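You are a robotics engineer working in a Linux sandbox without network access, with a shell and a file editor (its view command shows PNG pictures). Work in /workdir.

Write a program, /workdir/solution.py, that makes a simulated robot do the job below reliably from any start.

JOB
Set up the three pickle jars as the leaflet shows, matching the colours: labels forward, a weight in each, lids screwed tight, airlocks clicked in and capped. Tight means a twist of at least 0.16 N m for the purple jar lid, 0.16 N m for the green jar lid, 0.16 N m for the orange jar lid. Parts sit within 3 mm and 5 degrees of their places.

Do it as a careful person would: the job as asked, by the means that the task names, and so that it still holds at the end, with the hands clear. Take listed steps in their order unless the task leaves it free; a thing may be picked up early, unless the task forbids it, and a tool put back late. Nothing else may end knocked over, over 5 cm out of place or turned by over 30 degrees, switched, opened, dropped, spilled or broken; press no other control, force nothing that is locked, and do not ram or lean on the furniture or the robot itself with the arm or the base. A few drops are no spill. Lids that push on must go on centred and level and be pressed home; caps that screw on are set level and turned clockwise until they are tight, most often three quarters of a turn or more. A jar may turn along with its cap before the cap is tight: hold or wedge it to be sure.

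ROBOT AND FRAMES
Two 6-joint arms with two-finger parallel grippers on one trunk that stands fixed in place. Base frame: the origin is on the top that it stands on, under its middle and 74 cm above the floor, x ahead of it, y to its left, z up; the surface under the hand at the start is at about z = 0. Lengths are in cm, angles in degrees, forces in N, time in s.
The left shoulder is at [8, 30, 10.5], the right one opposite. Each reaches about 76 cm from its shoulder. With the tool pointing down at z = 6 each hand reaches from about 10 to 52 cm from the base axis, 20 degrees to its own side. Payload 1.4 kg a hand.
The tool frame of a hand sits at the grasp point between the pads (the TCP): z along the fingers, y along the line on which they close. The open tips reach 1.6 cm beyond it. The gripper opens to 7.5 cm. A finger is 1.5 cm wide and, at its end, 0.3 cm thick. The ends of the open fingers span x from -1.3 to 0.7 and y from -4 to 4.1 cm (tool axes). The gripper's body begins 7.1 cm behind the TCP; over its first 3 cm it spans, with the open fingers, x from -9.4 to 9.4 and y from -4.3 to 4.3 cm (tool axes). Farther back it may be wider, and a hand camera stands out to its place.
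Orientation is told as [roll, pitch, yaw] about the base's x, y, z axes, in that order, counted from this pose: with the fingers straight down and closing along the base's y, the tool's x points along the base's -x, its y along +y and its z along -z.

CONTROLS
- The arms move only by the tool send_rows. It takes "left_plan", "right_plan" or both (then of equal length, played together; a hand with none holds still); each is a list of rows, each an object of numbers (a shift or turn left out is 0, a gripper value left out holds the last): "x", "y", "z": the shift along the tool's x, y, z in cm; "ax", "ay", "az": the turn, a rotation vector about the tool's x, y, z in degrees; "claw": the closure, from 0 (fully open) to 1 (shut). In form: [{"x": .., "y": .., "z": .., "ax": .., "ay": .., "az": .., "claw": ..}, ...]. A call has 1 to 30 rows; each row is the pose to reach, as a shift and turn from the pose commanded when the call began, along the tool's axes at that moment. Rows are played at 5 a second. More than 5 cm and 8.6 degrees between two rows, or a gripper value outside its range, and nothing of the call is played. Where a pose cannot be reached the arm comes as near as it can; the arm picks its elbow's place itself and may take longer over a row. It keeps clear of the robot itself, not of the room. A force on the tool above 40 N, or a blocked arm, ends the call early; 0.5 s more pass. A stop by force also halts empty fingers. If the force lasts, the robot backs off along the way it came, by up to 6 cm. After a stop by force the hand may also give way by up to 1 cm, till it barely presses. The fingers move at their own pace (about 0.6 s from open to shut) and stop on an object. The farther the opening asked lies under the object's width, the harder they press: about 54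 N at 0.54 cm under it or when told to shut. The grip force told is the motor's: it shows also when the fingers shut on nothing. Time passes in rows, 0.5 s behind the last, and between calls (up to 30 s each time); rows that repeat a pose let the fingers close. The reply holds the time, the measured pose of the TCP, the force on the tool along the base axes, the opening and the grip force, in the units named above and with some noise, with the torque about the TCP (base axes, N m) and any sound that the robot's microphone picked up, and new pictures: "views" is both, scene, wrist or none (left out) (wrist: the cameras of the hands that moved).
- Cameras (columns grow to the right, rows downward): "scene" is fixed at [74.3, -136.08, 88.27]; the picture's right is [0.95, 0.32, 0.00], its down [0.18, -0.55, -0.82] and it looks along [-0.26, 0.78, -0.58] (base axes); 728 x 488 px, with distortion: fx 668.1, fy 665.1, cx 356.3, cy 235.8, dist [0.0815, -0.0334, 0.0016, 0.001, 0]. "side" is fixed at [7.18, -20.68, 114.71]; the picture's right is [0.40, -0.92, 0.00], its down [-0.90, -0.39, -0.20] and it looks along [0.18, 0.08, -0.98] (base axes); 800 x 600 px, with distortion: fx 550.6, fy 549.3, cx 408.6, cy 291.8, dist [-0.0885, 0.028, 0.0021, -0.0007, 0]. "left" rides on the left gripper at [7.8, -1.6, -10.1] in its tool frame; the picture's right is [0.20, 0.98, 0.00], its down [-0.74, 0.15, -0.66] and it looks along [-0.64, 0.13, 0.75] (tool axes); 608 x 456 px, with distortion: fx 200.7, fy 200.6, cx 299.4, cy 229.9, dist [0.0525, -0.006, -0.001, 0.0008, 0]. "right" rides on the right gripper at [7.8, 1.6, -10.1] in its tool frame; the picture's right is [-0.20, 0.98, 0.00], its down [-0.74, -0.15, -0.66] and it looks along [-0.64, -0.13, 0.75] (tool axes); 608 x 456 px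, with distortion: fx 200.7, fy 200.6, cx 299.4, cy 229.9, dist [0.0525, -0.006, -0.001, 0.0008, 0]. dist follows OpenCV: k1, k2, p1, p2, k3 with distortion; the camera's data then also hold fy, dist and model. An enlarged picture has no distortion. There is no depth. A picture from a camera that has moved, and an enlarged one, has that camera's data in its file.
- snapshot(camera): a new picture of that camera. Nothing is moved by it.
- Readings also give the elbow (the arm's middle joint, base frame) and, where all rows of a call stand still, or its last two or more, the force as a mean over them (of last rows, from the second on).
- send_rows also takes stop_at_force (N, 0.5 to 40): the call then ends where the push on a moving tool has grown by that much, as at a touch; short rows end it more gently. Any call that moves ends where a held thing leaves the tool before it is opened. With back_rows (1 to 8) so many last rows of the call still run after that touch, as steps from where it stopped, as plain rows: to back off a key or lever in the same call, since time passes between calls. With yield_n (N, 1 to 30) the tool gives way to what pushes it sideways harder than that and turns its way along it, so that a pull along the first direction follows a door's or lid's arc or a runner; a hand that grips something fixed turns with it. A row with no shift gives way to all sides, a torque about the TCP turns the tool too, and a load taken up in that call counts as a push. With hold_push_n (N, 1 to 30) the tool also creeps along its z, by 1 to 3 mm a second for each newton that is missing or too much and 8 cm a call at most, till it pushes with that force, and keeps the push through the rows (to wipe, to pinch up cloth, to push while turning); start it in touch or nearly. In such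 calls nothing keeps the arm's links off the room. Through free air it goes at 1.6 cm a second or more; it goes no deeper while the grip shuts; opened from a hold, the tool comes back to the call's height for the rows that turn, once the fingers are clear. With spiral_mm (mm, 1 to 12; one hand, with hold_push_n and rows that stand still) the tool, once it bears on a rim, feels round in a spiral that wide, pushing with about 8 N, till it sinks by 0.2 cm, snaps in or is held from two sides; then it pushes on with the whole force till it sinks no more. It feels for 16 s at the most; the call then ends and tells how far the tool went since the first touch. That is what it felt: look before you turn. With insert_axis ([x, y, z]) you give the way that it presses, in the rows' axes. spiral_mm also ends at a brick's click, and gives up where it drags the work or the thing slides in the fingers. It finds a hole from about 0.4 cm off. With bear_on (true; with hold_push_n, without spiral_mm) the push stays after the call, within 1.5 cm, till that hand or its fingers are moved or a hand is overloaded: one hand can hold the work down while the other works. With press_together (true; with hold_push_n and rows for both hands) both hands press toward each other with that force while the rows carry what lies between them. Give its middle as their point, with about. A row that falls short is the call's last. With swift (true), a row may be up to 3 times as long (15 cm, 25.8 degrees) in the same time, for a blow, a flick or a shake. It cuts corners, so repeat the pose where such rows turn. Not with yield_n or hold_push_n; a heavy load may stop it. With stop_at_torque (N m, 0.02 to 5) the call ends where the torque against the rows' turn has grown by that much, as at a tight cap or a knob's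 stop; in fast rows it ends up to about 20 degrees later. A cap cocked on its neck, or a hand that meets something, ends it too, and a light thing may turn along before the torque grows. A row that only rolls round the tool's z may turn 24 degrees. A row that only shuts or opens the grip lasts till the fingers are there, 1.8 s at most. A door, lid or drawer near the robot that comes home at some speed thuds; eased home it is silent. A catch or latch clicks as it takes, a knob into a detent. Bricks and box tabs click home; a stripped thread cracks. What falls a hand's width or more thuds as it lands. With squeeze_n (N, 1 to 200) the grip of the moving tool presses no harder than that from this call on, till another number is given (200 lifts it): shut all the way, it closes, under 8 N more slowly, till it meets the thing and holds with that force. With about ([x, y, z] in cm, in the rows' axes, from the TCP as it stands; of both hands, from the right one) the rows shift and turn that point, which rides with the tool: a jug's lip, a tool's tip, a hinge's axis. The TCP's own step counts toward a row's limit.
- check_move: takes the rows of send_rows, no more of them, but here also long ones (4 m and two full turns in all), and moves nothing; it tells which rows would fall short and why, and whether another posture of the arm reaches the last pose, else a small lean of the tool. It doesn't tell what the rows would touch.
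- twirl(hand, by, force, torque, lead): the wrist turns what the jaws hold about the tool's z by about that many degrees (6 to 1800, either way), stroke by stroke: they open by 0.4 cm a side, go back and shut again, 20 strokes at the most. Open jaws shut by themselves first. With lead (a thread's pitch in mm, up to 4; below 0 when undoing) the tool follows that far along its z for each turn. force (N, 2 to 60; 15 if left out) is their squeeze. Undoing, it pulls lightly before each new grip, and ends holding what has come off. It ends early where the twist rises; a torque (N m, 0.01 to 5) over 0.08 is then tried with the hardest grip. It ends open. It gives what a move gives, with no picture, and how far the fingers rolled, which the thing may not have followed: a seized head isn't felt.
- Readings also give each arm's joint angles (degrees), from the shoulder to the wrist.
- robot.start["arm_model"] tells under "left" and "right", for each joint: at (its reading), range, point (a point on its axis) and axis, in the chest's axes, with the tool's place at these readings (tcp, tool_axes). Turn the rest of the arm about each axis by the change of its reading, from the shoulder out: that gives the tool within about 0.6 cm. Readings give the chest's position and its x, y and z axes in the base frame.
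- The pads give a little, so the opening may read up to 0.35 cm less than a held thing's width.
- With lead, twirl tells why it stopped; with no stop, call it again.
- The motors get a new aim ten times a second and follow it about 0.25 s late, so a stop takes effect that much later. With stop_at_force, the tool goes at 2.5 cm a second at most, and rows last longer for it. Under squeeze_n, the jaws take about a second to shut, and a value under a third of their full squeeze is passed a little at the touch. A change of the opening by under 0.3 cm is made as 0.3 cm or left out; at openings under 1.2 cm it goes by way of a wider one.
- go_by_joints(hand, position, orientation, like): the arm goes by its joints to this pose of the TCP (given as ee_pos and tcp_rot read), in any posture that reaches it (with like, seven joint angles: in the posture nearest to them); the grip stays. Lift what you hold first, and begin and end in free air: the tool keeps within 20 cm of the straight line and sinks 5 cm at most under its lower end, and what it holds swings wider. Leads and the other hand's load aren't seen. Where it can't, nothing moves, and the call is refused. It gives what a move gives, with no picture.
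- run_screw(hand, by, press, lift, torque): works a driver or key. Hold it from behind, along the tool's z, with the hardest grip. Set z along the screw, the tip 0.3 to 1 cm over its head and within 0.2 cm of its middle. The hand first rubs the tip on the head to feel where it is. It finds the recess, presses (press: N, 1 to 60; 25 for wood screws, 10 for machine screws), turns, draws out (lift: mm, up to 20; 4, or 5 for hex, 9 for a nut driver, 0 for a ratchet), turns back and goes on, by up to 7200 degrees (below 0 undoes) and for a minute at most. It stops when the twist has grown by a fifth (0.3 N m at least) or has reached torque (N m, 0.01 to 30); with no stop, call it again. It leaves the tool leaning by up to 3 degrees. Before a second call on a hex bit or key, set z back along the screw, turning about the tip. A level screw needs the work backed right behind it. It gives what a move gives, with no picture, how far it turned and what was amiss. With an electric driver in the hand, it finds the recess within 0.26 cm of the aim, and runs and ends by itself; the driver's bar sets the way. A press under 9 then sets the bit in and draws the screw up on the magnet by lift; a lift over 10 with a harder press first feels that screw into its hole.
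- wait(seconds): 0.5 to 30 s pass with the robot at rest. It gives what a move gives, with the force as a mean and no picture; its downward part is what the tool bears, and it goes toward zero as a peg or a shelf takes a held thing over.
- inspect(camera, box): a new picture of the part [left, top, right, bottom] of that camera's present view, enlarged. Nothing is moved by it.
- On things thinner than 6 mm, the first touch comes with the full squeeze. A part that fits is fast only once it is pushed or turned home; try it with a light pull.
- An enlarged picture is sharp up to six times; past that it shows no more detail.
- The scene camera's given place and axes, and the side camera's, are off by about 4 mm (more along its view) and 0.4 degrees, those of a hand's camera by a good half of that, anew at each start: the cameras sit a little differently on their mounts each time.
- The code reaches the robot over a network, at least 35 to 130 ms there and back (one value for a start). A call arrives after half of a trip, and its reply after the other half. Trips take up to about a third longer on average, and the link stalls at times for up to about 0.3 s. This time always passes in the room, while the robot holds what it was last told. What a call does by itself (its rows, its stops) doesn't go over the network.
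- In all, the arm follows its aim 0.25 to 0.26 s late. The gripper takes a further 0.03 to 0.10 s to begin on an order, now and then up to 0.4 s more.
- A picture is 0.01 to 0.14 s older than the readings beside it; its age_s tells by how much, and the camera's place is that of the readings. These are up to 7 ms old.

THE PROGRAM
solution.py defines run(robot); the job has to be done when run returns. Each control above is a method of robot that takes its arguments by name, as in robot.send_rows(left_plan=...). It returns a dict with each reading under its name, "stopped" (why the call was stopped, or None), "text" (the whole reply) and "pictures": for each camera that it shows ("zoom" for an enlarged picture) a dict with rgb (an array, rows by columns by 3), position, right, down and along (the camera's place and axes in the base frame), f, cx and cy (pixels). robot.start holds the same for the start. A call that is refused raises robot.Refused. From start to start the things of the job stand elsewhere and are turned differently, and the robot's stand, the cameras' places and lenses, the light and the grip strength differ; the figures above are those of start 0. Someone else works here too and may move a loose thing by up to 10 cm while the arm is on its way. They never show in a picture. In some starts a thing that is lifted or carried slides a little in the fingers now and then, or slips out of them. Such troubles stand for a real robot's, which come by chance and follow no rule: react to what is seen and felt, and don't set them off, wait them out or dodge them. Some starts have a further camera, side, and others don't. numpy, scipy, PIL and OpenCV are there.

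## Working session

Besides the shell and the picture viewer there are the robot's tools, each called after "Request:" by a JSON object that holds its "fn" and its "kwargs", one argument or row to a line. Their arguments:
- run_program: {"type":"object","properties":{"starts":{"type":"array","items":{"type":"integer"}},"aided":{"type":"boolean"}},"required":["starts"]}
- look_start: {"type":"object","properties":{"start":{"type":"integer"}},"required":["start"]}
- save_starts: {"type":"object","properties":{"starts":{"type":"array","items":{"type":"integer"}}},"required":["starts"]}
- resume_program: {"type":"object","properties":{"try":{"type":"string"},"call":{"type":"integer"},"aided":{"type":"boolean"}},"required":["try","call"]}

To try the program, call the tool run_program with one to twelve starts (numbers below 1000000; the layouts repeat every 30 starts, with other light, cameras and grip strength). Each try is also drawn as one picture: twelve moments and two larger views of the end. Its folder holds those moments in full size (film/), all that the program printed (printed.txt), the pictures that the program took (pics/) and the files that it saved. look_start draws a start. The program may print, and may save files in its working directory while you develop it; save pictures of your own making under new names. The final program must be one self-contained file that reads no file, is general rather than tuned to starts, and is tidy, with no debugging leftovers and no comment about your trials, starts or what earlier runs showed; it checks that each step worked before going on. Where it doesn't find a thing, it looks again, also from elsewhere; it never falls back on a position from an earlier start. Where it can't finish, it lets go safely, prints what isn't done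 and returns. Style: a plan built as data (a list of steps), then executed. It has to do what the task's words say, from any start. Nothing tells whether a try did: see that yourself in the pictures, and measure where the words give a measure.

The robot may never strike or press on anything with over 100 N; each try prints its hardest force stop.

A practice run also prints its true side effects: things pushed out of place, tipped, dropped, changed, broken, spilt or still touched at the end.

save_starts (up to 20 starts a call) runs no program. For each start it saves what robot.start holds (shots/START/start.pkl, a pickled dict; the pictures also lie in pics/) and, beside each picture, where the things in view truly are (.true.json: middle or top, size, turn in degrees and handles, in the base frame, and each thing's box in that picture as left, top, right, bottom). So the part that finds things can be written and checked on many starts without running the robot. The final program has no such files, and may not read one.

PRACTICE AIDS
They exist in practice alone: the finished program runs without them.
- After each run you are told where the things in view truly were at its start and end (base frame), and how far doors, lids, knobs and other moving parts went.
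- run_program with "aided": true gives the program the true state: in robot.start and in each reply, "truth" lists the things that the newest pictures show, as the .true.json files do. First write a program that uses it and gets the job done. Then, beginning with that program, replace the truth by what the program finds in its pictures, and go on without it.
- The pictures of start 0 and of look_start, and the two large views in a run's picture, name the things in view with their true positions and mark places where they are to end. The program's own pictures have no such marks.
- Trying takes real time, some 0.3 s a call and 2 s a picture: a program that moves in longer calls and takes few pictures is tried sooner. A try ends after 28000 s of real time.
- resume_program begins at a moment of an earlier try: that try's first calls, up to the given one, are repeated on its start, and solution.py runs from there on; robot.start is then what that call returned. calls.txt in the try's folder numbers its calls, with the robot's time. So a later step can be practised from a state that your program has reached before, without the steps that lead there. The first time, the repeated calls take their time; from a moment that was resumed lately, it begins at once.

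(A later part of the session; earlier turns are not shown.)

```bash
cd /workdir; cat src/k_job.py
```

```text
# ---------------------------------------------------------------- the job

# How each part is set on its seat: how high over it the hand stops, the push that follows, how high the part then
# rests, and from what height on it must have caught on the rim.
SETTING = {'jar': (0.5, 3, 0, 0.85), 'weight': (0.3, 1.5, 0, 1.5), 'lid': (1.1, 3, 0.8, 0.94),
           'airlock': (0.25, 0, 0.15, 0.55), 'cap': (0.15, 3, 0, 0.55)}
TWIST = 0.3  # N m; well over the 0.16 that count as tight
THREAD = 700  # about how far a lid turns from resting on its thread to tight
CENTRED = 0.13  # how near to its jar's axis a weight is set
SHIFTED = 0.24  # from how far off that axis it is set anew, though the lid is on
ATTEMPTS = 10
BACKED_OFF = frame(-3.5 * Z)
# Where a part is aimed at, from its seat, in one try after another.
GROPING = np.vstack([np.zeros((2, 3)), 0.25 * spin(Z, [0, 180, 60, 240, 120, 300])[:, :3, 0]])


class Job(Handler):
    def __init__(self, robot):
        super().__init__(robot)
        self.reopened = None  # the colour of a jar that is being opened and closed again
        self.flaws = []  # what has been done, but not as well as asked

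    def entries(self, thing, colour):
        """The poses from which a part goes into its seat."""
        return likenesses(thing, moved(self.seat(thing.kind, colour), (thing.shape.entry + 0.5) * Z))

    def order(self):
        """The pockets, beginning with the one that the others would stand in front of."""
        return sorted(COLOURS, key=lambda colour: -min(norm(place(self.seat('jar', colour)) - base) for base in BASES.values()))

    def in_its_turn(self, thing, colour):
        """The other things as they will stand when a part's turn comes."""
        turns = list(itertools.product(PARTS, self.order()))
        before = turns[:turns.index((thing.kind, colour))]
        return ([Thing(kind, pocket, self.seat(kind, pocket), pocket) for kind, pocket in before]
                + [other for other in self.besides(thing) if (other.kind, other.colour) not in before
                   and other.kind not in ('stand', *PARTS[:PARTS.index(thing.kind)])] + self.homes)

    def lay_out(self):
        """Fetch the parts that would be hard to reach once the jars stand in the rack."""
        for thing in sorted((thing for thing in self.things if thing.kind in PARTS and thing.loose),
                            key=lambda thing: min(norm(thing.middle - base) for base in BASES.values())):
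            colour = thing.colour or self.order()[-1]
            solids = self.among(self.in_its_turn(thing, colour))
            if taking_cost(thing, solids) < 5:
                continue
            rests = self.rests(thing, self.besides(thing))
            parking = {arm: grasp_costs(arm, thing, rests.reshape(-1, 4, 4), solids[arm]) for arm in solids}
            ending = {arm: grasp_costs(arm, thing, self.entries(thing, colour), solids[arm]) + fitting_costs(thing) for arm in solids}
            self.shift(thing, rests.reshape(-1, 4, 4), onward_costs(thing, rests, parking, ending))

    def aim(self, arm, kind, colour):
        """A seat as the arm has to aim at it from here, and how surely: 2 by the part under it, 1 by the rack, else 0."""
        rack, off = self.sight_rack(arm), None
        seat = self.seat(kind, colour) if rack is None else rack @ frame([self.pockets[colour], 0, SHAPES[kind].seat])
        if kind == 'lid' and arm.held:
            off = self.neck_offset(arm, self.fitted('jar', colour), seat)
        elif kind in ('airlock', 'cap') and place(arm.camera)[2] > SHAPES['lid'].seat + 3.3:
            lid = self.measure(arm, self.fitted('lid', colour), 0.4)
            if lid is not None and lean(lid) < 3:
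                off = place(lid) + (SHAPES[kind].seat - SHAPES['lid'].seat) * Z - place(seat)
        if off is not None and norm(off[:2]) < 0.6 and abs(off[2]) < 0.7:
            return moved(seat, off), 2
        return seat, int(rack is not None)

    def neck_offset(self, arm, jar, seat):
        """How far from a lid's seat the neck of its jar is seen, or None. Along the view that counts by half."""
        down = frame((jar.shape.seat - SHAPES['lid'].seat) * Z)
        view = self.view(arm, jar, apply(seat, rings((3.5, -3), (3.5, 3))))
        glass = best_of(fit(view, jar, start, freedom(start, place(seat), np.eye(3), [0.25, 0.25, 0.1], [0.5, 0.5, 2]))
                        for start in moved(seat @ down, GROPING[1:]))
        off = (place(glass.pose @ np.linalg.inv(down)) - place(seat)) * [1, 1, 0]
        ray = unit((place(seat) - place(view.pose)) * [1, 1, 0])
        return off - ray * (off @ ray) / 2 if glass.quality > 0.5 and glass.in_sight > 0.1 else None

    def line_up(self, arm, colour, entry, offset):
        """Bring the load close over its seat, turned like the entry pose. Returns the pose that it is to sink to."""
        thing = arm.held
        turn = bearing(entry[:3, 0]) - bearing(self.seat(thing.kind, colour)[:3, 0])
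        too_low = thing.shape.seat + 4.5 - place(arm.camera)[2]  # seen edge-on, a seat's distance is unsure
        if too_low > 0:
            with contextlib.suppress(Trouble):
                arm.settle(moved(arm.tool, too_low * Z), 0.4)
        aims = []
        for tolerance in (0.15, 0.1):
            aims.insert(0, self.aim(arm, thing.kind, colour))
            seat = moved(swung(max(aims, key=lambda aim: aim[1])[0], turn), offset)
            self.lower(arm, seat, thing.shape.entry + 0.6, tolerance)
            self.measure_held(arm)
        if thing.labels.argmax():
            raise Trouble(f'the label of the {thing} is not in front')
        self.lower(arm, seat, thing.shape.entry + 0.3, 0.07)
        return seat

    def sink(self, arm, seat):
        """Lower the load into its seat. False if it has come down on the rim, or beside it."""
        height, push, _, caught = SETTING[arm.held.kind]
        if arm.held.kind in ROUND:
            arm.squeeze(LIGHT)
        with contextlib.suppress(Trouble):
            self.lower(arm, seat, height, 0.07 if arm.held.kind == 'weight' else 0.2)
            if push:
                arm.press(push)
        arm.check_load()
        if arm.held.kind == 'airlock' and norm((place(arm.load) - place(self.seat('airlock', arm.held.colour)))[:2]) > 0.8:
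            return False
        return place(arm.load)[2] - place(seat)[2] < caught

    def insert(self, arm, colour):
        """Bring the load to its seat and sink it in. Returns the seat as the arm sees it."""
        entry = self.carry(arm, self.entries(arm.held, colour), 1.5)
        for offset in GROPING:
            seat = self.line_up(arm, colour, entry, offset)
            if self.sink(arm, seat):
                return moved(seat, -offset)
            arm.withdraw(1.5 * Z)
            self.measure_held(arm)
        raise Trouble(f'the {arm.held} does not go in')

    def put_in(self, kind, colour):
        """Set a part on its seat, unless it is there."""
        if self.fitted(kind, colour):
            return
        parts = [thing for thing in self.find(kind) if thing.loose and thing.colour in (None, colour)]
        thing = min(parts, key=lambda thing: taking_cost(thing, self.among(self.besides(thing))))
        arm = self.bring(thing, self.entries(thing, colour), fitting_costs(thing)).arm
        snaps, rest = arm.snaps, SETTING[kind][2] * Z
        try:
            seat = self.insert(arm, colour)
            self.let_go(arm)
        except Slipped:
            seat = self.seat(kind, colour)
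            if norm((place(arm.load) - place(seat))[:2]) > 4:
                raise
            arm.held = None  # it may have fallen onto its seat
            arm.withdraw(RISE[kind] * Z)
        thing.pose, thing.pocket, thing.clicked = moved(self.seat(kind, colour), rest), colour, arm.snaps > snaps
        self.confirm(arm, thing, moved(seat, rest))

    def confirm(self, arm, thing, expected):
        """Check that a part that has been let go stands at its place; in doubt, from other sides too."""
        astray = []
        for turn in (None, 0, 50, -50):
            if turn is not None:
                self.face(arm, thing.middle, 8, bearing(thing.middle - BASES[arm.hand]) + turn)
                expected = thing.pose
            seen = self.measure(arm, thing, 0.5)
            seen = self.find_cocked(arm, thing) if seen is None else seen
            if seen is not None:
                off = place(seen) - place(expected)
                if norm(off[:2]) < (0.9 if thing.kind == 'weight' else 0.45) and abs(off[2]) < 0.6 and lean(seen) < 7:
                    return
                astray.append(seen)
            if len(astray) == 2:
                break
        if not astray:
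            self.lose(thing)
        thing.pose, thing.pocket = astray[-1], None
        raise Trouble(f'the {thing} does not sit right')

    def reach_over(self, thing, height, tilts, opening):
        """Get an arm close to gripping a fitted part at a height, by the easiest of the tilts, the first being liked best.

        Returns the arm, the gripping pose, and where the part is seen.
        """
        azimuths, slants = grid(AZIMUTHS, tilts).T
        choices = frame(place(thing.pose) + height * Z) @ facing(azimuths, slants) @ frame(-Z)
        solids = self.among(self.besides(thing, self.fitted('jar', thing.pocket)))
        costs = {arm: hardship(arm, np.stack([choices, choices @ BACKED_OFF], 1), opening, solids[arm]) @ [1, 0.3]
                 + np.abs(slants - tilts[0]) / 15 + 3 * (not arm.calibrated) for arm in solids}
        arm = min(costs, key=lambda arm: costs[arm].min())
        if not np.isfinite(costs[arm].min()):
            raise Trouble(f'the {thing} is out of reach')
        tool = choices[costs[arm].argmin()]
        self.engage(arm)
        arm.set_opening(opening)
        self.travel(arm, tool @ BACKED_OFF)
        seen = self.measure(arm, thing, 0.5)
        if seen is None:
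            arm.shunned.append(tool)
            self.confirm(arm, thing, thing.pose)
            raise Trouble(f'the {thing} cannot be made out from this side')
        return arm, tool, seen

    def off_centre(self, arm, weight):
        """Where a weight is seen, and how far from the axis of its jar; that is None unless both are made out."""
        jar, points = self.fitted('jar', weight.pocket), weight.points()
        view = self.view(arm, weight, points + 0.75 * np.sign(points - weight.middle))
        disc = best_of(fit_resting(view, weight, moved(weight.pose, shift), 0.25) for shift in GROPING[1:])
        view.screens.append(weight.points(disc.pose))
        shift = place(disc.pose) - place(weight.pose)
        starts = moved(jar.pose, [shift, shift * Z])
        glass = best_of(fit(view, jar, start, freedom(start, place(disc.pose), np.eye(3), [0.25, 0.25, 0.05], [1, 1, 2]))
                        for start in starts)
        axis = place(glass.pose @ frame((weight.shape.seat - jar.shape.seat + 0.45) * Z))
        sure = min(disc.quality, glass.quality) > 0.5
        return place(disc.pose), view.offset(place(disc.pose @ frame(0.45 * Z)), axis) if sure else None

    def put_weight_in(self, colour):
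        """Put a weight in a jar. It has play there, so it is taken anew and set right until it lies in the middle."""
        self.put_in('weight', colour)
        weight = self.fitted('weight', colour)
        arm, tool, _ = self.reach_over(weight, weight.shape.grip_z + 0.2, (22, 17, 27, 32, 40), 2.2)
        grasp, swerve = np.linalg.inv(weight.pose) @ tool, np.zeros(3)
        for count in range(5):
            seen, off = self.off_centre(arm, weight)
            if off is None or not CENTRED + 0.015 * count < norm(off) < 0.9:
                return
            swerve += 0.6 * off * (count > 0)
            seat, _ = self.aim(arm, 'weight', colour)
            pose = moved(weight.pose, [*seen[:2], place(seat)[2]] - place(weight.pose))
            arm.settle(moved(pose @ grasp, 1.5 * Z), 0.1)
            self.take(arm, weight, pose, grasp, LIGHT)
            self.sink(arm, moved(pose, -off - swerve))
            self.let_go(arm)
            weight.pose = self.seat('weight', colour)

    def stroke(self, arm, lid, point):
        """The tool poses of the longest clockwise turn about a point on the lid."""
        azimuths = bearing(point - BASES[arm.hand]) + np.arange(60, -61, -5)
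        strokes = []
        for tilt in (20, 25, 15, 30, 35, 40, 45):
            tools = frame(point) @ facing(azimuths, tilt) @ frame(-Z)
            easy = hardship(arm, tools, FULLY_OPEN, self.solids(arm, self.besides(lid))) < 3
            strokes += [tools[list(run)] for fine, run in itertools.groupby(range(len(tools)), easy.__getitem__) if fine]
        longest = max(strokes, key=lambda tools: min(len(tools), 19), default=())
        if len(longest) < 5:
            raise Trouble(f'there is no room to turn the {lid}')
        return longest

    def turn_lid(self, lid, way):
        """Turn a lid stroke by stroke: down until it resists twice at the start of a stroke (way 1), or up till it is free (-1).

        The grip is light while the lid runs easily. Returns the arm.
        """
        arm, _, seen = self.reach_over(lid, lid.shape.grip_z, (20, 30, 40), FULLY_OPEN)
        point, first, stops = place(seen) + lid.shape.grip_z * Z, lid.turned, 0
        tools = self.stroke(arm, lid, point)[::way]
        self.travel(arm, within_limits(arm, tools[0] @ BACKED_OFF))
        while True:
            if lid.turned > first + 2 * THREAD or stops > 3:
                raise Trouble(f'the {lid} does not turn as it should')
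            sunk = SETTING['lid'][2] * np.diff(np.clip([first, lid.turned], 0, THREAD)) / THREAD
            arm.settle(moved(tools[0], -sunk * Z), 0.15)
            arm.grip(lid, LIGHT)
            if stops or lid.turned > THREAD or way < 0 and lid.turned == first:
                arm.squeeze(30)
            start = arm.tool
            turns = turned(start, np.outer(-5 * way * np.arange(1, len(tools)), Z), point)
            stopped = arm.follow(turns, stop_at_torque=TWIST if way > 0 else 5 * TWIST, **arm.pushing(3))
            angle = norm(between(start, arm.tool)[3:])
            lid.turned += way * angle
            stops = stops + 1 if 'torque' in (stopped or '') and angle < 20 else 0
            arm.release(7.2)
            if stops == 2 and way > 0 or lid.turned < -90:
                break
            arm.follow(np.array([*turns[:int(angle / 5)][::-1], start]))
        arm.withdraw(RISE['lid'] * Z)
        lid.pose = moved(self.seat('lid', lid.pocket), (way < 0) * SETTING['lid'][2] * Z)
        return arm

    def take_lid_off(self, colour):
        lid, = self.find('lid', colour)
        if lid.pocket:
            self.turn_lid(lid, -1)
            lid.pocket, lid.turned = None, 0.0
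        if place(lid.pose)[2] > POCKET_FLOOR + SHAPES['jar'].grip_z:
            rests = self.rests(lid, self.besides(lid)).reshape(-1, 4, 4)
            self.shift(lid, rests, 0.03 * norm(place(rests) - lid.middle))

    def screw_lid(self, colour):
        self.put_in('lid', colour)
        lid = self.fitted('lid', colour)
        arm = self.turn_lid(lid, 1)
        self.confirm(arm, lid, self.aim(arm, 'lid', colour)[0])

    def under_lid(self, colour):
        """How far a weight lies from the axis of its closed jar, as it is seen through the glass from the sides."""
        weight, lid = self.fitted('weight', colour), self.fitted('lid', colour)
        points = np.vstack([weight.points(), lid.points()])
        arm = self.arm_for(weight.middle)
        self.engage(arm)
        stiffness, pull, sightings = np.eye(2) / 0.4 ** 2, np.zeros(2), 0
        for turn in (-50, 50, 0, -25, 25):
            self.face(arm, weight.middle, 7, bearing(weight.middle - BASES[arm.hand]) + turn, 40)
            view = self.view(arm, lid, points + np.sign(points - weight.middle))
            top = best_of(fit_resting(view, lid, moved(lid.pose, shift), 0.3) for shift in GROPING[1:])
            view.screens.append(lid.points(top.pose))
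            due = frame(place(top.pose) + (weight.shape.seat - lid.shape.seat) * Z)
            disc = best_of(fit(view, weight, start, freedom(start, place(start), np.eye(3), [0.25, 0.25, 0.05], [0.3] * 3),
                               (10, 6, 4, 3)) for start in moved(due, GROPING[1:]))
            if top.quality > 0.25 and disc.quality > SEEN['weight']:
                ray = unit(place(due) - place(view.pose))
                sureness = spin(Z, bearing(ray))[:2, :2] * [ray[2] ** 2 / 0.025, 1 / 0.05]  # along the view, and across it
                stiffness += sureness @ sureness.T
                pull += sureness @ sureness.T @ view.offset(place(disc.pose), place(due))[:2]
                sightings += 1
            if sightings >= 2 and abs(norm(np.linalg.solve(stiffness, pull)) - SHIFTED) > 0.06:
                break
        return norm(np.linalg.solve(stiffness, pull))

    def check_weight(self, colour):
        """Open a jar, set its weight right and close it again, if the weight has shifted while the lid went on."""
        for count in itertools.count():
            if self.reopened != colour and self.under_lid(colour) < SHIFTED + 0.02 * count:
                return
            if count == 3:
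                return self.flaws.append(f'The weight in the {colour} jar does not stay in the middle.')
            self.reopened = colour
            self.take_lid_off(colour)
            self.put_weight_in(colour)
            self.screw_lid(colour)
            self.reopened = None

    def click_airlock(self, colour):
        """Set the airlock into its grommet, take it anew from above and press it home."""
        self.put_in('airlock', colour)
        airlock = self.fitted('airlock', colour)
        if airlock.clicked:
            return
        opening = airlock.shape.grip_width + PLAY['airlock']
        arm, tool, seen = self.reach_over(airlock, 5.6, (15, 10, 20, 30, 40), opening)
        arm.settle(moved(tool, place(seen @ frame(5.6 * Z)) - place(airlock.pose) - 5.6 * Z), 0.1)
        arm.grip(airlock, LIGHT)
        arm.squeeze(200)
        snaps = arm.snaps
        arm.bear_down(32)
        airlock.clicked = arm.snaps > snaps
        arm.release(opening)
        arm.withdraw(3 * Z)
        if not airlock.clicked:
            raise Trouble(f'the {airlock} has not clicked')
        airlock.pose = self.seat('airlock', colour)

    def put_stand_back(self):
        """Put the airlock stand back, if it has been set aside or pushed."""
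        for stand, home in zip(self.find('stand'), self.homes):
            change = between(home.pose, stand.pose)
            if norm(change[:3]) > 3 or norm(change[3:]) > 18:
                self.shift(stand, home.pose[None])

    def check_stand(self):
        """Look at the airlock stand anew, and put it back if need be."""
        self.clear_hands()
        for stand in self.find('stand'):
            self.things.remove(stand)
            if not self.seek_large('stand', self.cameras) and any(self.measure(eye, stand) is not None for eye in self.cameras):
                self.things.append(stand)
        if self.homes and not any(self.seek_large('stand', eyes) for eyes in self.poses_to_search_from()):
            raise Trouble('the airlock stand is not in sight')
        self.put_stand_back()

    def empty_hands(self):
        """Set down, straight below, whatever is still held."""
        for arm in self.arms.values():
            if arm.held:
                arm.move(moved(arm.tool, -place(arm.tool)[2] * Z), 0.5, stop_at_force=GENTLE)
                self.let_go(arm)

    def clear_hands(self):
        for arm in self.arms.values():
            self.park(arm)

    def plan(self):
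        """The steps of the job, each as what it is to do and a call that does it."""
        per_jar = [('stand the {} jar in its pocket, label forward', functools.partial(self.put_in, 'jar')),
                   ('put a weight in the {} jar', self.put_weight_in),
                   ('screw the {} lid on', self.screw_lid),
                   ('see that the weight lies in the middle of the {} jar', self.check_weight),
                   ('click the {} airlock in', self.click_airlock),
                   ('cap the {} airlock', functools.partial(self.put_in, 'cap'))]
        return [('bring the parts within reach', self.lay_out),
                ('put the airlock stand back', self.put_stand_back),
                *((text.format(colour), functools.partial(action, colour)) for text, action in per_jar for colour in self.order()),
                ('see that the airlock stand is at its place', self.check_stand),
                ('take the hands away', self.clear_hands)]

    def attempt(self, action):
        """Do a step, anew after any trouble. Returns the last trouble if it stays undone."""
        trouble = None
        for _ in range(ATTEMPTS):
            try:
                if trouble:
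                    self.recover()
                if self.arms['right'].calibrated and (trouble or self.missing()):
                    self.search()
                    self.set_upright()
                return action()
            except (Trouble, self.robot.Refused) as error:
                if isinstance(trouble, NotFound) and isinstance(error, NotFound):
                    return error
                trouble = error
        return trouble

    def execute(self, steps):
        """Do the steps in their order. True if all are done."""
        for index, (_, action) in enumerate(steps):
            trouble = self.attempt(action)
            if trouble:
                self.give_up()
                print(f'Stopped, because {trouble}. Not done:', *(text for text, _ in steps[index:]), sep='\n- ')
                return False
        return True

    def give_up(self):
        for action in (self.recover, self.put_stand_back, self.empty_hands, self.clear_hands):
            with contextlib.suppress(Trouble, self.robot.Refused):
                action()


def run(robot):
    job = Job(robot)
    looking = [('find the rack', job.survey), ("read the rack's labels", job.read_rack)]
    if job.execute(looking) and job.execute(job.plan()) and not job.flaws:
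        print('The three jars are set up.')
    else:
        print(*job.flaws, 'The job is not finished.', sep='\n')
```

```bash
cd /workdir; cat src/j_handling.py
```

```text
# ---------------------------------------------------------------- taking things up and bringing them somewhere

SQUEEZE = {'jar': 50, 'weight': 40, 'lid': 40, 'airlock': 40, 'cap': 20, 'stand': 40}
TIPPING = {'jar': 0, 'weight': 48, 'lid': 15, 'cap': 15}  # a lean from which a part safely drops onto its foot


class Handler(Finder):
    def __init__(self, robot):
        super().__init__(robot)
        self.under_way = []  # things for which others are being cleared away

    def among(self, things):
        """For each arm, the solids that it has to keep clear of among these things."""
        return {arm: self.solids(arm, things) for arm in self.arms.values()}

    def rests(self, thing, others, tilt=None):
        """Poses, by spot and yaw, amid the things and so on the table, at the spots where a thing has room."""
        amid = cv2.convexHull(np.float32([other.middle[:2] for other in self.things] + [base[:2] for base in BASES.values()]))
        spots = np.array([spot for spot in grid(np.arange(8, 70, 4), np.arange(-72, 72, 4))
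                          if cv2.pointPolygonTest(amid, tuple(spot), True) > 0])
        poses = resting(thing, spots, np.arange(0, 360, 30.0), tilt)
        room = room_round(thing, poses, ROBOT_SOLIDS + solids_of(others + self.homes))
        return poses[np.argsort(-room.max(1))[:max(12, (room.max(1) > 3.5).sum())]]

    def next_move(self, thing, goals, extras, others):
        """The next move that brings a thing nearer to one of the goals among these other things, or None."""
        return cheapest_move(thing, goals, extras, self.rests(thing, others), self.among(others))

    def bring(self, thing, goals, extras):
        """Take a thing up so that it can go to one of the goals. Returns the move that has begun."""
        for _ in range(30):
            self.review(thing)
            if thing.kind == 'jar' and not thing.upset:
                self.read_label(thing)
            move = self.next_move(thing, goals, extras, self.besides(thing))
            if move is None:
                self.get_at(thing, goals, extras)
            elif self.pick(thing, move):
                if move.final:
                    return move
                self.put_down(move.arm, move.end[None])
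        raise Trouble(f'the {thing} could not be taken up')

    def shift(self, thing, goals, extras=0.0):
        """Put a thing on the table at one of the goals."""
        move = self.bring(thing, goals, np.reshape(extras, (-1, 1)))
        self.put_down(move.arm, move.end[None])

    def approach(self, arm, thing, hover, opening):
        """Go to a pose over a thing and measure it. Returns its pose, or None if it lies otherwise than planned."""
        self.engage(arm)
        arm.set_opening(opening)
        self.travel(arm, hover)
        return self.sight(arm, thing, 1.0)

    def sight(self, arm, thing, doubt):
        """The pose of a thing under the hand, or None if it lies otherwise than was thought."""
        before = thing.pose @ frame(thing.shape.middle * Z)
        seen = self.measure(arm, thing, doubt)
        if seen is None:
            arm.shunned.append(arm.tool)
            self.lose(thing)
        change = between(before, thing.pose @ frame(thing.shape.middle * Z))
        if norm(change[:3]) < 1.0 and norm(change[3:]) < 6:
            return None if thing.labels.argmax() else seen
        thing.labels = 0.5 * thing.labels
        return None

    def take(self, arm, thing, pose, grasp, squeeze):
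        """Come down on a thing that lies at this pose, and shut the fingers on it."""
        arm.settle(moved(pose @ grasp, 0.5 * Z), 0.4)
        arm.settle(pose @ grasp, 0.15)
        arm.grip(thing, squeeze, width_for(thing, grasp))
        arm.held, arm.hold = thing, np.linalg.inv(arm.tool) @ pose
        arm.hold[1, 3] -= place(arm.hold @ grasp @ frame(Z))[1]
        arm.first_hold = arm.hold

    def pick(self, thing, move):
        """Take a thing and lift it. False if that has to be planned anew."""
        arm, rise = move.arm, RISE[thing.kind] * Z
        thing.pose = move.start
        seen = self.approach(arm, thing, moved(move.tools[0], rise), opening_for(thing, move.grasp))
        if seen is None:
            return False
        arm.settle(moved(seen @ move.grasp, rise), 0.2)
        seen = self.sight(arm, thing, 0.5)
        if seen is None:
            return False
        lying = thing.pose
        arm.shunned.append(lying @ move.grasp)
        self.take(arm, thing, seen, move.grasp, SQUEEZE[thing.kind])
        arm.shunned.pop()
        arm.withdraw(3 * Z)
        self.measure_held(arm)
        shift, turn = slide(arm.first_hold, arm.hold)
        if shift > 1.0 or turn > 12:
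            if thing.points(lying)[:, 2].min() > RACK_TOP - 0.5:
                self.set_aside(arm)
            else:
                self.touch_down(arm, lying)
        return arm.held is not None

    def easiest(self, arm, ends, extras=0.0):
        """Of these poses, the one to which the arm best brings its load as that sits in the fingers."""
        grasp = np.linalg.inv(arm.hold)
        tools, solids, opening = ends @ grasp, self.solids(arm), opening_for(arm.held, grasp)
        costs = extras + hardship(arm, tools, opening, solids, 0.1) + 0.3 * hardship(arm, moved(tools, 3 * Z), opening, solids, 0.1)
        if not np.isfinite(costs.min()):
            raise Askew(f'the {arm.held} sits too askew in the fingers')
        return ends[costs.argmin()]

    def carry(self, arm, ends, height, extras=0.0):
        """Bring the load to a height over the easiest of these poses, which is returned."""
        end = self.easiest(arm, ends, extras)
        self.travel(arm, moved(end @ np.linalg.inv(arm.hold), height * Z))
        self.measure_held(arm)
        return self.easiest(arm, end[None])

    def lower(self, arm, pose, height, tolerance):
        """Bring the load to a height over a pose close by."""
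        arm.settle(moved(pose @ np.linalg.inv(arm.hold), height * Z), tolerance)

    def let_go(self, arm):
        arm.check_load()
        thing = arm.held
        thing.pose, arm.held = arm.load, None
        arm.release(min(FULLY_OPEN, arm.opening + (0.75 if thing.kind == 'weight' else 1.65)))
        arm.withdraw(RISE[thing.kind] * Z)

    def put_down(self, arm, ends, extras=0.0):
        try:
            end = self.carry(arm, ends, 3, extras)
        except Askew:
            arm.hold = arm.first_hold
            end = self.easiest(arm, ends, extras)
            self.travel(arm, moved(end @ np.linalg.inv(arm.hold), 4 * Z))
        self.touch_down(arm, end)

    def touch_down(self, arm, end):
        """Lower the load until it rests on the table at about this pose, and let it go."""
        thing = arm.held
        with contextlib.suppress(Trouble):
            self.lower(arm, end, 0.7, 0.25)
        arm.check_load()
        arm.press(2)
        self.let_go(arm)
        tips = thing.kind in ROUND and 12 < lean(end) < 60
        thing.pose = frame(place(end) * [1, 1, 0]) if tips else end
        self.sight(arm, thing, 1.0)

    def set_aside(self, arm):
        """Put the load down at a free spot close by."""
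        thing = arm.held
        rests = self.rests(thing, self.besides(thing)).reshape(-1, 4, 4)
        room = room_round(thing, rests, self.solids(arm))
        self.put_down(arm, rests, np.where(room < 0.5, np.inf, 3 * ramp(room, 3.5, 0) + 0.03 * norm(place(rests) - place(arm.tool))))

    def set_upright(self):
        """Turn the parts that have fallen over back onto their feet; those on their heads by way of their sides."""
        for thing in self.things * 2:
            if thing.upset:
                tilt = 90 if lean(thing.pose) > 150 else TIPPING[thing.kind]
                rests = self.rests(thing, self.besides(thing), tilt).reshape(-1, 4, 4)
                self.shift(thing, rests, 0.03 * norm(place(rests) - thing.middle))

    def recover(self):
        """After trouble, get both hands empty and clear of things."""
        for arm in self.arms.values():
            arm.take(self.robot.wait(seconds=0.5))
            if arm.has_lost_load:
                self.forget(arm.held)
                arm.held = None
            elif arm.gripping and not arm.held and arm.opening > 0.5:
                arm.set_opening(arm.opening + 1.6)
            self.rise(arm)
            if arm.held:
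                self.measure_held(arm)
                self.set_aside(arm)

    def get_at(self, thing, goals, extras):
        """Drag a thing that cannot be taken up where it lies, or clear away something that is in the way."""
        ends = np.array([thing.middle, place(goals[0])])
        near = sorted((other for other in self.besides(thing, *self.under_way) if other.loose),
                      key=lambda other: min(solid.distance(ends).min() for solid in other.solids()))
        for away in [[]] + [[other] for other in near[:5]] + [near[:count] for count in (2, 3, 5, len(near))]:
            others = self.besides(thing, *away)
            action = away and self.next_move(thing, goals, extras, others) or cheapest_drag(thing, self.among(others))
            if action:
                return self.clear_for(thing, action, away) if away else self.drag(thing, action)
        self.forget(thing)
        raise Trouble(f'the {thing} is out of reach')

    def clear_for(self, thing, action, blockers):
        """Set aside the one of the blockers that is most in the way of an action."""
        arm, tools = action.arm, action.tools
        needed = np.concatenate([carried(tools, hand_balls(arm.hand, FULLY_OPEN)), arm_balls(arm.hand, backward(arm.hand, tools))], 1)
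        needed = np.vstack([*needed, as_balls(thing.points())])
        blocker = min(blockers, key=lambda other: clearance(needed, other.solids(), 20))
        rests = self.rests(blocker, self.besides(blocker)).reshape(-1, 4, 4)
        gaps = np.array([clearance(needed, blocker.solids(rest), 6) for rest in rests])
        if blocker.kind == 'stand':
            gaps[rests[:, :3, 0] @ self.homes[0].pose[:3, 0] < 0.2] = 0
        self.under_way.append(thing)
        try:
            self.shift(blocker, rests, np.where(gaps < 2, np.inf, 6 - gaps + 0.03 * norm(place(rests) - blocker.middle)))
        finally:
            self.under_way.pop()

    def drag(self, thing, drag):
        arm = drag.arm
        seen = self.approach(arm, thing, drag.tools[1], 0)
        if seen is None:
            return
        hook = moved(drag.hook, thing.middle * [1, 1, 0] + (place(seen) - place(thing.pose)))
        arm.settle(moved(hook, 0.6 * Z), 0.3)
        arm.press(2)
        arm.move(moved(arm.tool, drag.pull), 0.3, **arm.pushing(2))
        arm.withdraw(4 * Z)
        for pose in moved(thing.pose, np.outer((1, 0.5, 0), drag.gain)):
            thing.pose = pose
            if self.measure(arm, thing, 1.5) is not None:
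                return
        self.lose(thing)
```

```bash
cd /workdir; cat src/f_arm.py
```

```text
# ---------------------------------------------------------------- driving an arm

GENTLE = 9.0  # the force at which a careful move stops
LIGHT = 6.0  # a squeeze under which the pads give way before a jar tips


def rows_to(start, aims):
    return [dict(zip(('x', 'y', 'z', 'ax', 'ay', 'az'), map(float, row))) for row in between(start, np.array(aims))]


def read_pose(reply, hand):
    pose = frame(reply[f'{hand}_ee_pos'])
    pose[:3, :3] = Rotation.from_euler('xyz', reply[f'{hand}_tcp_rot'], degrees=True).as_matrix()
    return pose @ FINGERS_DOWN


def white_balance(rgb):
    """Channel gains that make the picture's pale parts neutral."""
    pixels = rgb[::3, ::3].reshape(-1, 3) + 1.0
    pixels = pixels[(pixels.max(1) > 60) & (pixels.max(1) < 235)]
    gains = np.ones(3)
    for spread in (0.3, 0.15, 0.08):
        even = pixels * gains
        pale = even[np.ptp(even, axis=1) < spread * even.max(1)]
        if len(pale) > 100:
            gains /= np.median(pale / pale.mean(1, keepdims=True), 0)
    return gains


def zoom_box(view, points, margin=8):
    """The part of a picture, with the picture's proportions, that holds these points."""
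    pixels = np.clip(view.pixel(points), 0, view.size)
    share = np.clip(((np.ptp(pixels, axis=0) + 2 * margin) / view.size).max(), 0.17, 1)
    corner = np.clip((pixels.min(0) + pixels.max(0) - share * view.size) / 2, 0, (1 - share) * view.size)
    return [int(value) for value in (*corner, *(corner + share * view.size))]


class FixedCamera:
    def __init__(self, robot, name):
        self.robot, self.name = robot, name
        self.picture = robot.start['pictures'][name]
        self.balance = white_balance(self.picture['rgb'])
        self.pose = camera_pose(self.picture)

    def look(self, points=None):
        """A view; if points are given, enlarged to their part of the picture."""
        if points is None:
            picture = self.robot.snapshot(camera=self.name)['pictures'][self.name]
        else:
            box = zoom_box(View(self.picture, self.pose, self.balance), points)
            picture = self.robot.inspect(camera=self.name, box=box)['pictures']['zoom']
        return View(picture, self.pose, self.balance)


class Arm:
    """One arm. Its methods take and give true tool poses; its reading is what the motors tell."""

    def __init__(self, robot, hand, calibration):
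        self.robot, self.hand, self.calibration = robot, hand, calibration
        self.take(robot.start)
        self.picture = robot.start['pictures'][hand]
        self.balance = white_balance(self.picture['rgb'])
        calibration.mounts[hand] = np.linalg.inv(self.reading) @ camera_pose(self.picture)
        self.held = None
        self.hold = self.first_hold = None  # the held thing's pose in the tool frame: now, and when it was gripped
        self.calibrated = False
        self.snaps = 0  # how many have been heard
        self.shunned = []  # tool poses from which something has gone wrong

    def take(self, reply):
        self.reading = read_pose(reply, self.hand)
        self.opening = reply[f'{self.hand}_grip_width']
        self.force = np.array(reply[f'{self.hand}_contact_force'])
        self.gripping = reply[f'{self.hand}_finger_force'] > 3

    @property
    def tool(self):
        return self.calibration.tool(self.hand, self.reading)

    @property
    def joints(self):
        return backward(self.hand, self.reading)

    @property
    def camera(self):
        return self.calibration.camera(self.hand, self.reading)

    @property
    def load(self):
        """The pose of the held thing."""
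        return self.tool @ self.hold

    def pushing(self, force):
        """Options that keep a push straight down through a call."""
        return {'hold_push_n': force, 'insert_axis': (-self.reading[2, :3]).tolist()}

    def send(self, rows, **options):
        """Play rows. Returns why they were stopped, or None."""
        reply = self.robot.send_rows(**{f'{self.hand}_plan': rows}, **options)
        self.take(reply)
        self.snaps += 'snap' in reply['text'].partition('heard:')[2].partition('\n')[0]
        return reply['stopped'] or ('a pose is out of reach' if 'out of reach' in reply['text'] else None)

    def follow(self, tools, **options):
        """Go through these poses. Returns why the arm stopped short, or None."""
        joints = self.calibration.joints(self.hand, tools, JOINT_LOW[2] + 3)
        aims = forward(self.hand, np.clip(joints, 1.5 - JOINT_HIGH, JOINT_HIGH - 1.5))
        stopped = None
        while len(aims) and not stopped:
            aims = np.concatenate([line(*pair, 4, 8) for pair in zip([self.reading, *aims], aims)])
            stopped = self.send(rows_to(self.reading, aims[:30]), **options)
            aims = aims[30:]
        return stopped

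    def move(self, tool, step=1.0, **options):
        return self.follow(line(self.tool, tool, step), **options)

    def settle(self, tool, tolerance):
        """Go gently to a pose close by, and correct until the readings agree with it."""
        stops = 0
        for _ in range(7):
            way, off = between(self.tool, tool), place(tool) - place(self.tool)
            if stops == 3 or norm(off[:2]) < tolerance and abs(off[2]) < max(tolerance, 0.15) and norm(way[3:]) < 1:
                break
            share = max(0.5, 1 - 0.12 / max(norm(off), 0.01))
            stops += bool(self.move(self.tool @ frame(share * way[:3], way[3:]), 0.5, stop_at_force=GENTLE))
            self.check_load()
        if norm(place(tool) - place(self.tool)) > tolerance + 0.3:
            raise Trouble(f'the {self.hand} hand is held back')

    def press(self, force):
        self.send([{}] * 6, **self.pushing(force))

    def bear_down(self, most):
        """Press straight down, ever harder, until there is a snap or the force is most; then ease off."""
        start, joints, snaps = self.reading, self.joints, self.snaps
        aim = start
        for force in np.arange(4, 1.8 * most, 2.5):
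            aim, before = strained(self.hand, joints, -force * Z), aim
            if self.send(rows_to(before, [aim] * 3)):
                return
            if self.snaps > snaps or self.force[2] > most:
                break
        self.send(rows_to(aim, line(aim, start, 0.3, 1.0)[-30:]))

    def withdraw(self, way):
        """Move off by a shift, also after a push that has left the arm strained."""
        goal = moved(self.tool, way)
        if not self.move(goal) and norm(place(self.tool) - place(goal)) > 0.4:
            self.move(goal)

    def set_opening(self, width):
        if abs(self.opening - width) > 0.15:
            rows = [{'claw': float(np.clip(1 - width / FULLY_OPEN, 0, 1))}] * 2
            self.send(rows, **({'squeeze_n': 40} if width < self.opening else {}))

    def squeeze(self, force):
        self.send([{'claw': 1.0}] * 3, squeeze_n=force)

    def release(self, width):
        """Open from a slack grip, so that a tipped jar settles softly: a jolt would shift the weight in it."""
        self.squeeze(1)
        self.set_opening(width)

    def grip(self, thing, squeeze, width=None):
        """Shut the fingers, and check that they stop at the thing's width."""
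        self.send([{'claw': 1.0}] * 5, squeeze_n=squeeze)
        if abs(self.opening + 0.1 - (width or thing.shape.grip_width)) > 0.4:
            raise Trouble(f'the fingers did not close on the {thing}')

    @property
    def has_lost_load(self):
        return self.held is not None and self.opening < 0.6 * self.held.shape.grip_width

    def check_load(self):
        if self.has_lost_load:
            raise Slipped(f'the {self.held} has slipped out of the fingers')

    def look(self, points=None):
        """A view from the hand's camera; if points are given, enlarged to their part of the picture."""
        if points is None:
            picture = self.robot.snapshot(camera=self.hand)['pictures'][self.hand]
        else:
            whole = View(self.picture, self.camera, self.balance)
            picture = self.robot.inspect(camera=self.hand, box=zoom_box(whole, points))['pictures']['zoom']
        self.reading = camera_pose(picture) @ np.linalg.inv(self.calibration.mounts[self.hand])
        return View(picture, self.camera, self.balance)

    def screens(self):
        """Convex point sets that make up the arm."""
        upper, fore, wrist, _ = links(self.hand, backward(self.hand, self.tool))
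        hand = (*finger_points(self.opening), grid((-9.8, 0.5), (-4.4, 4.4), (-7.2, -9.3)), rings((3, -9), (3, -19)) - 4.4 * X)
        return [apply(self.tool, points) for points in hand] + [
            apply(wrist, grid((-9, 3), (-3, 3), (-2, 10))), apply(fore, rings((3.5, -3), (3.5, FOREARM + 3))),
            apply(upper, rings((4, -3), (4, UPPER_ARM + 3))), BASES[self.hand] + rings((5, -10.5), (5, 3))]
```

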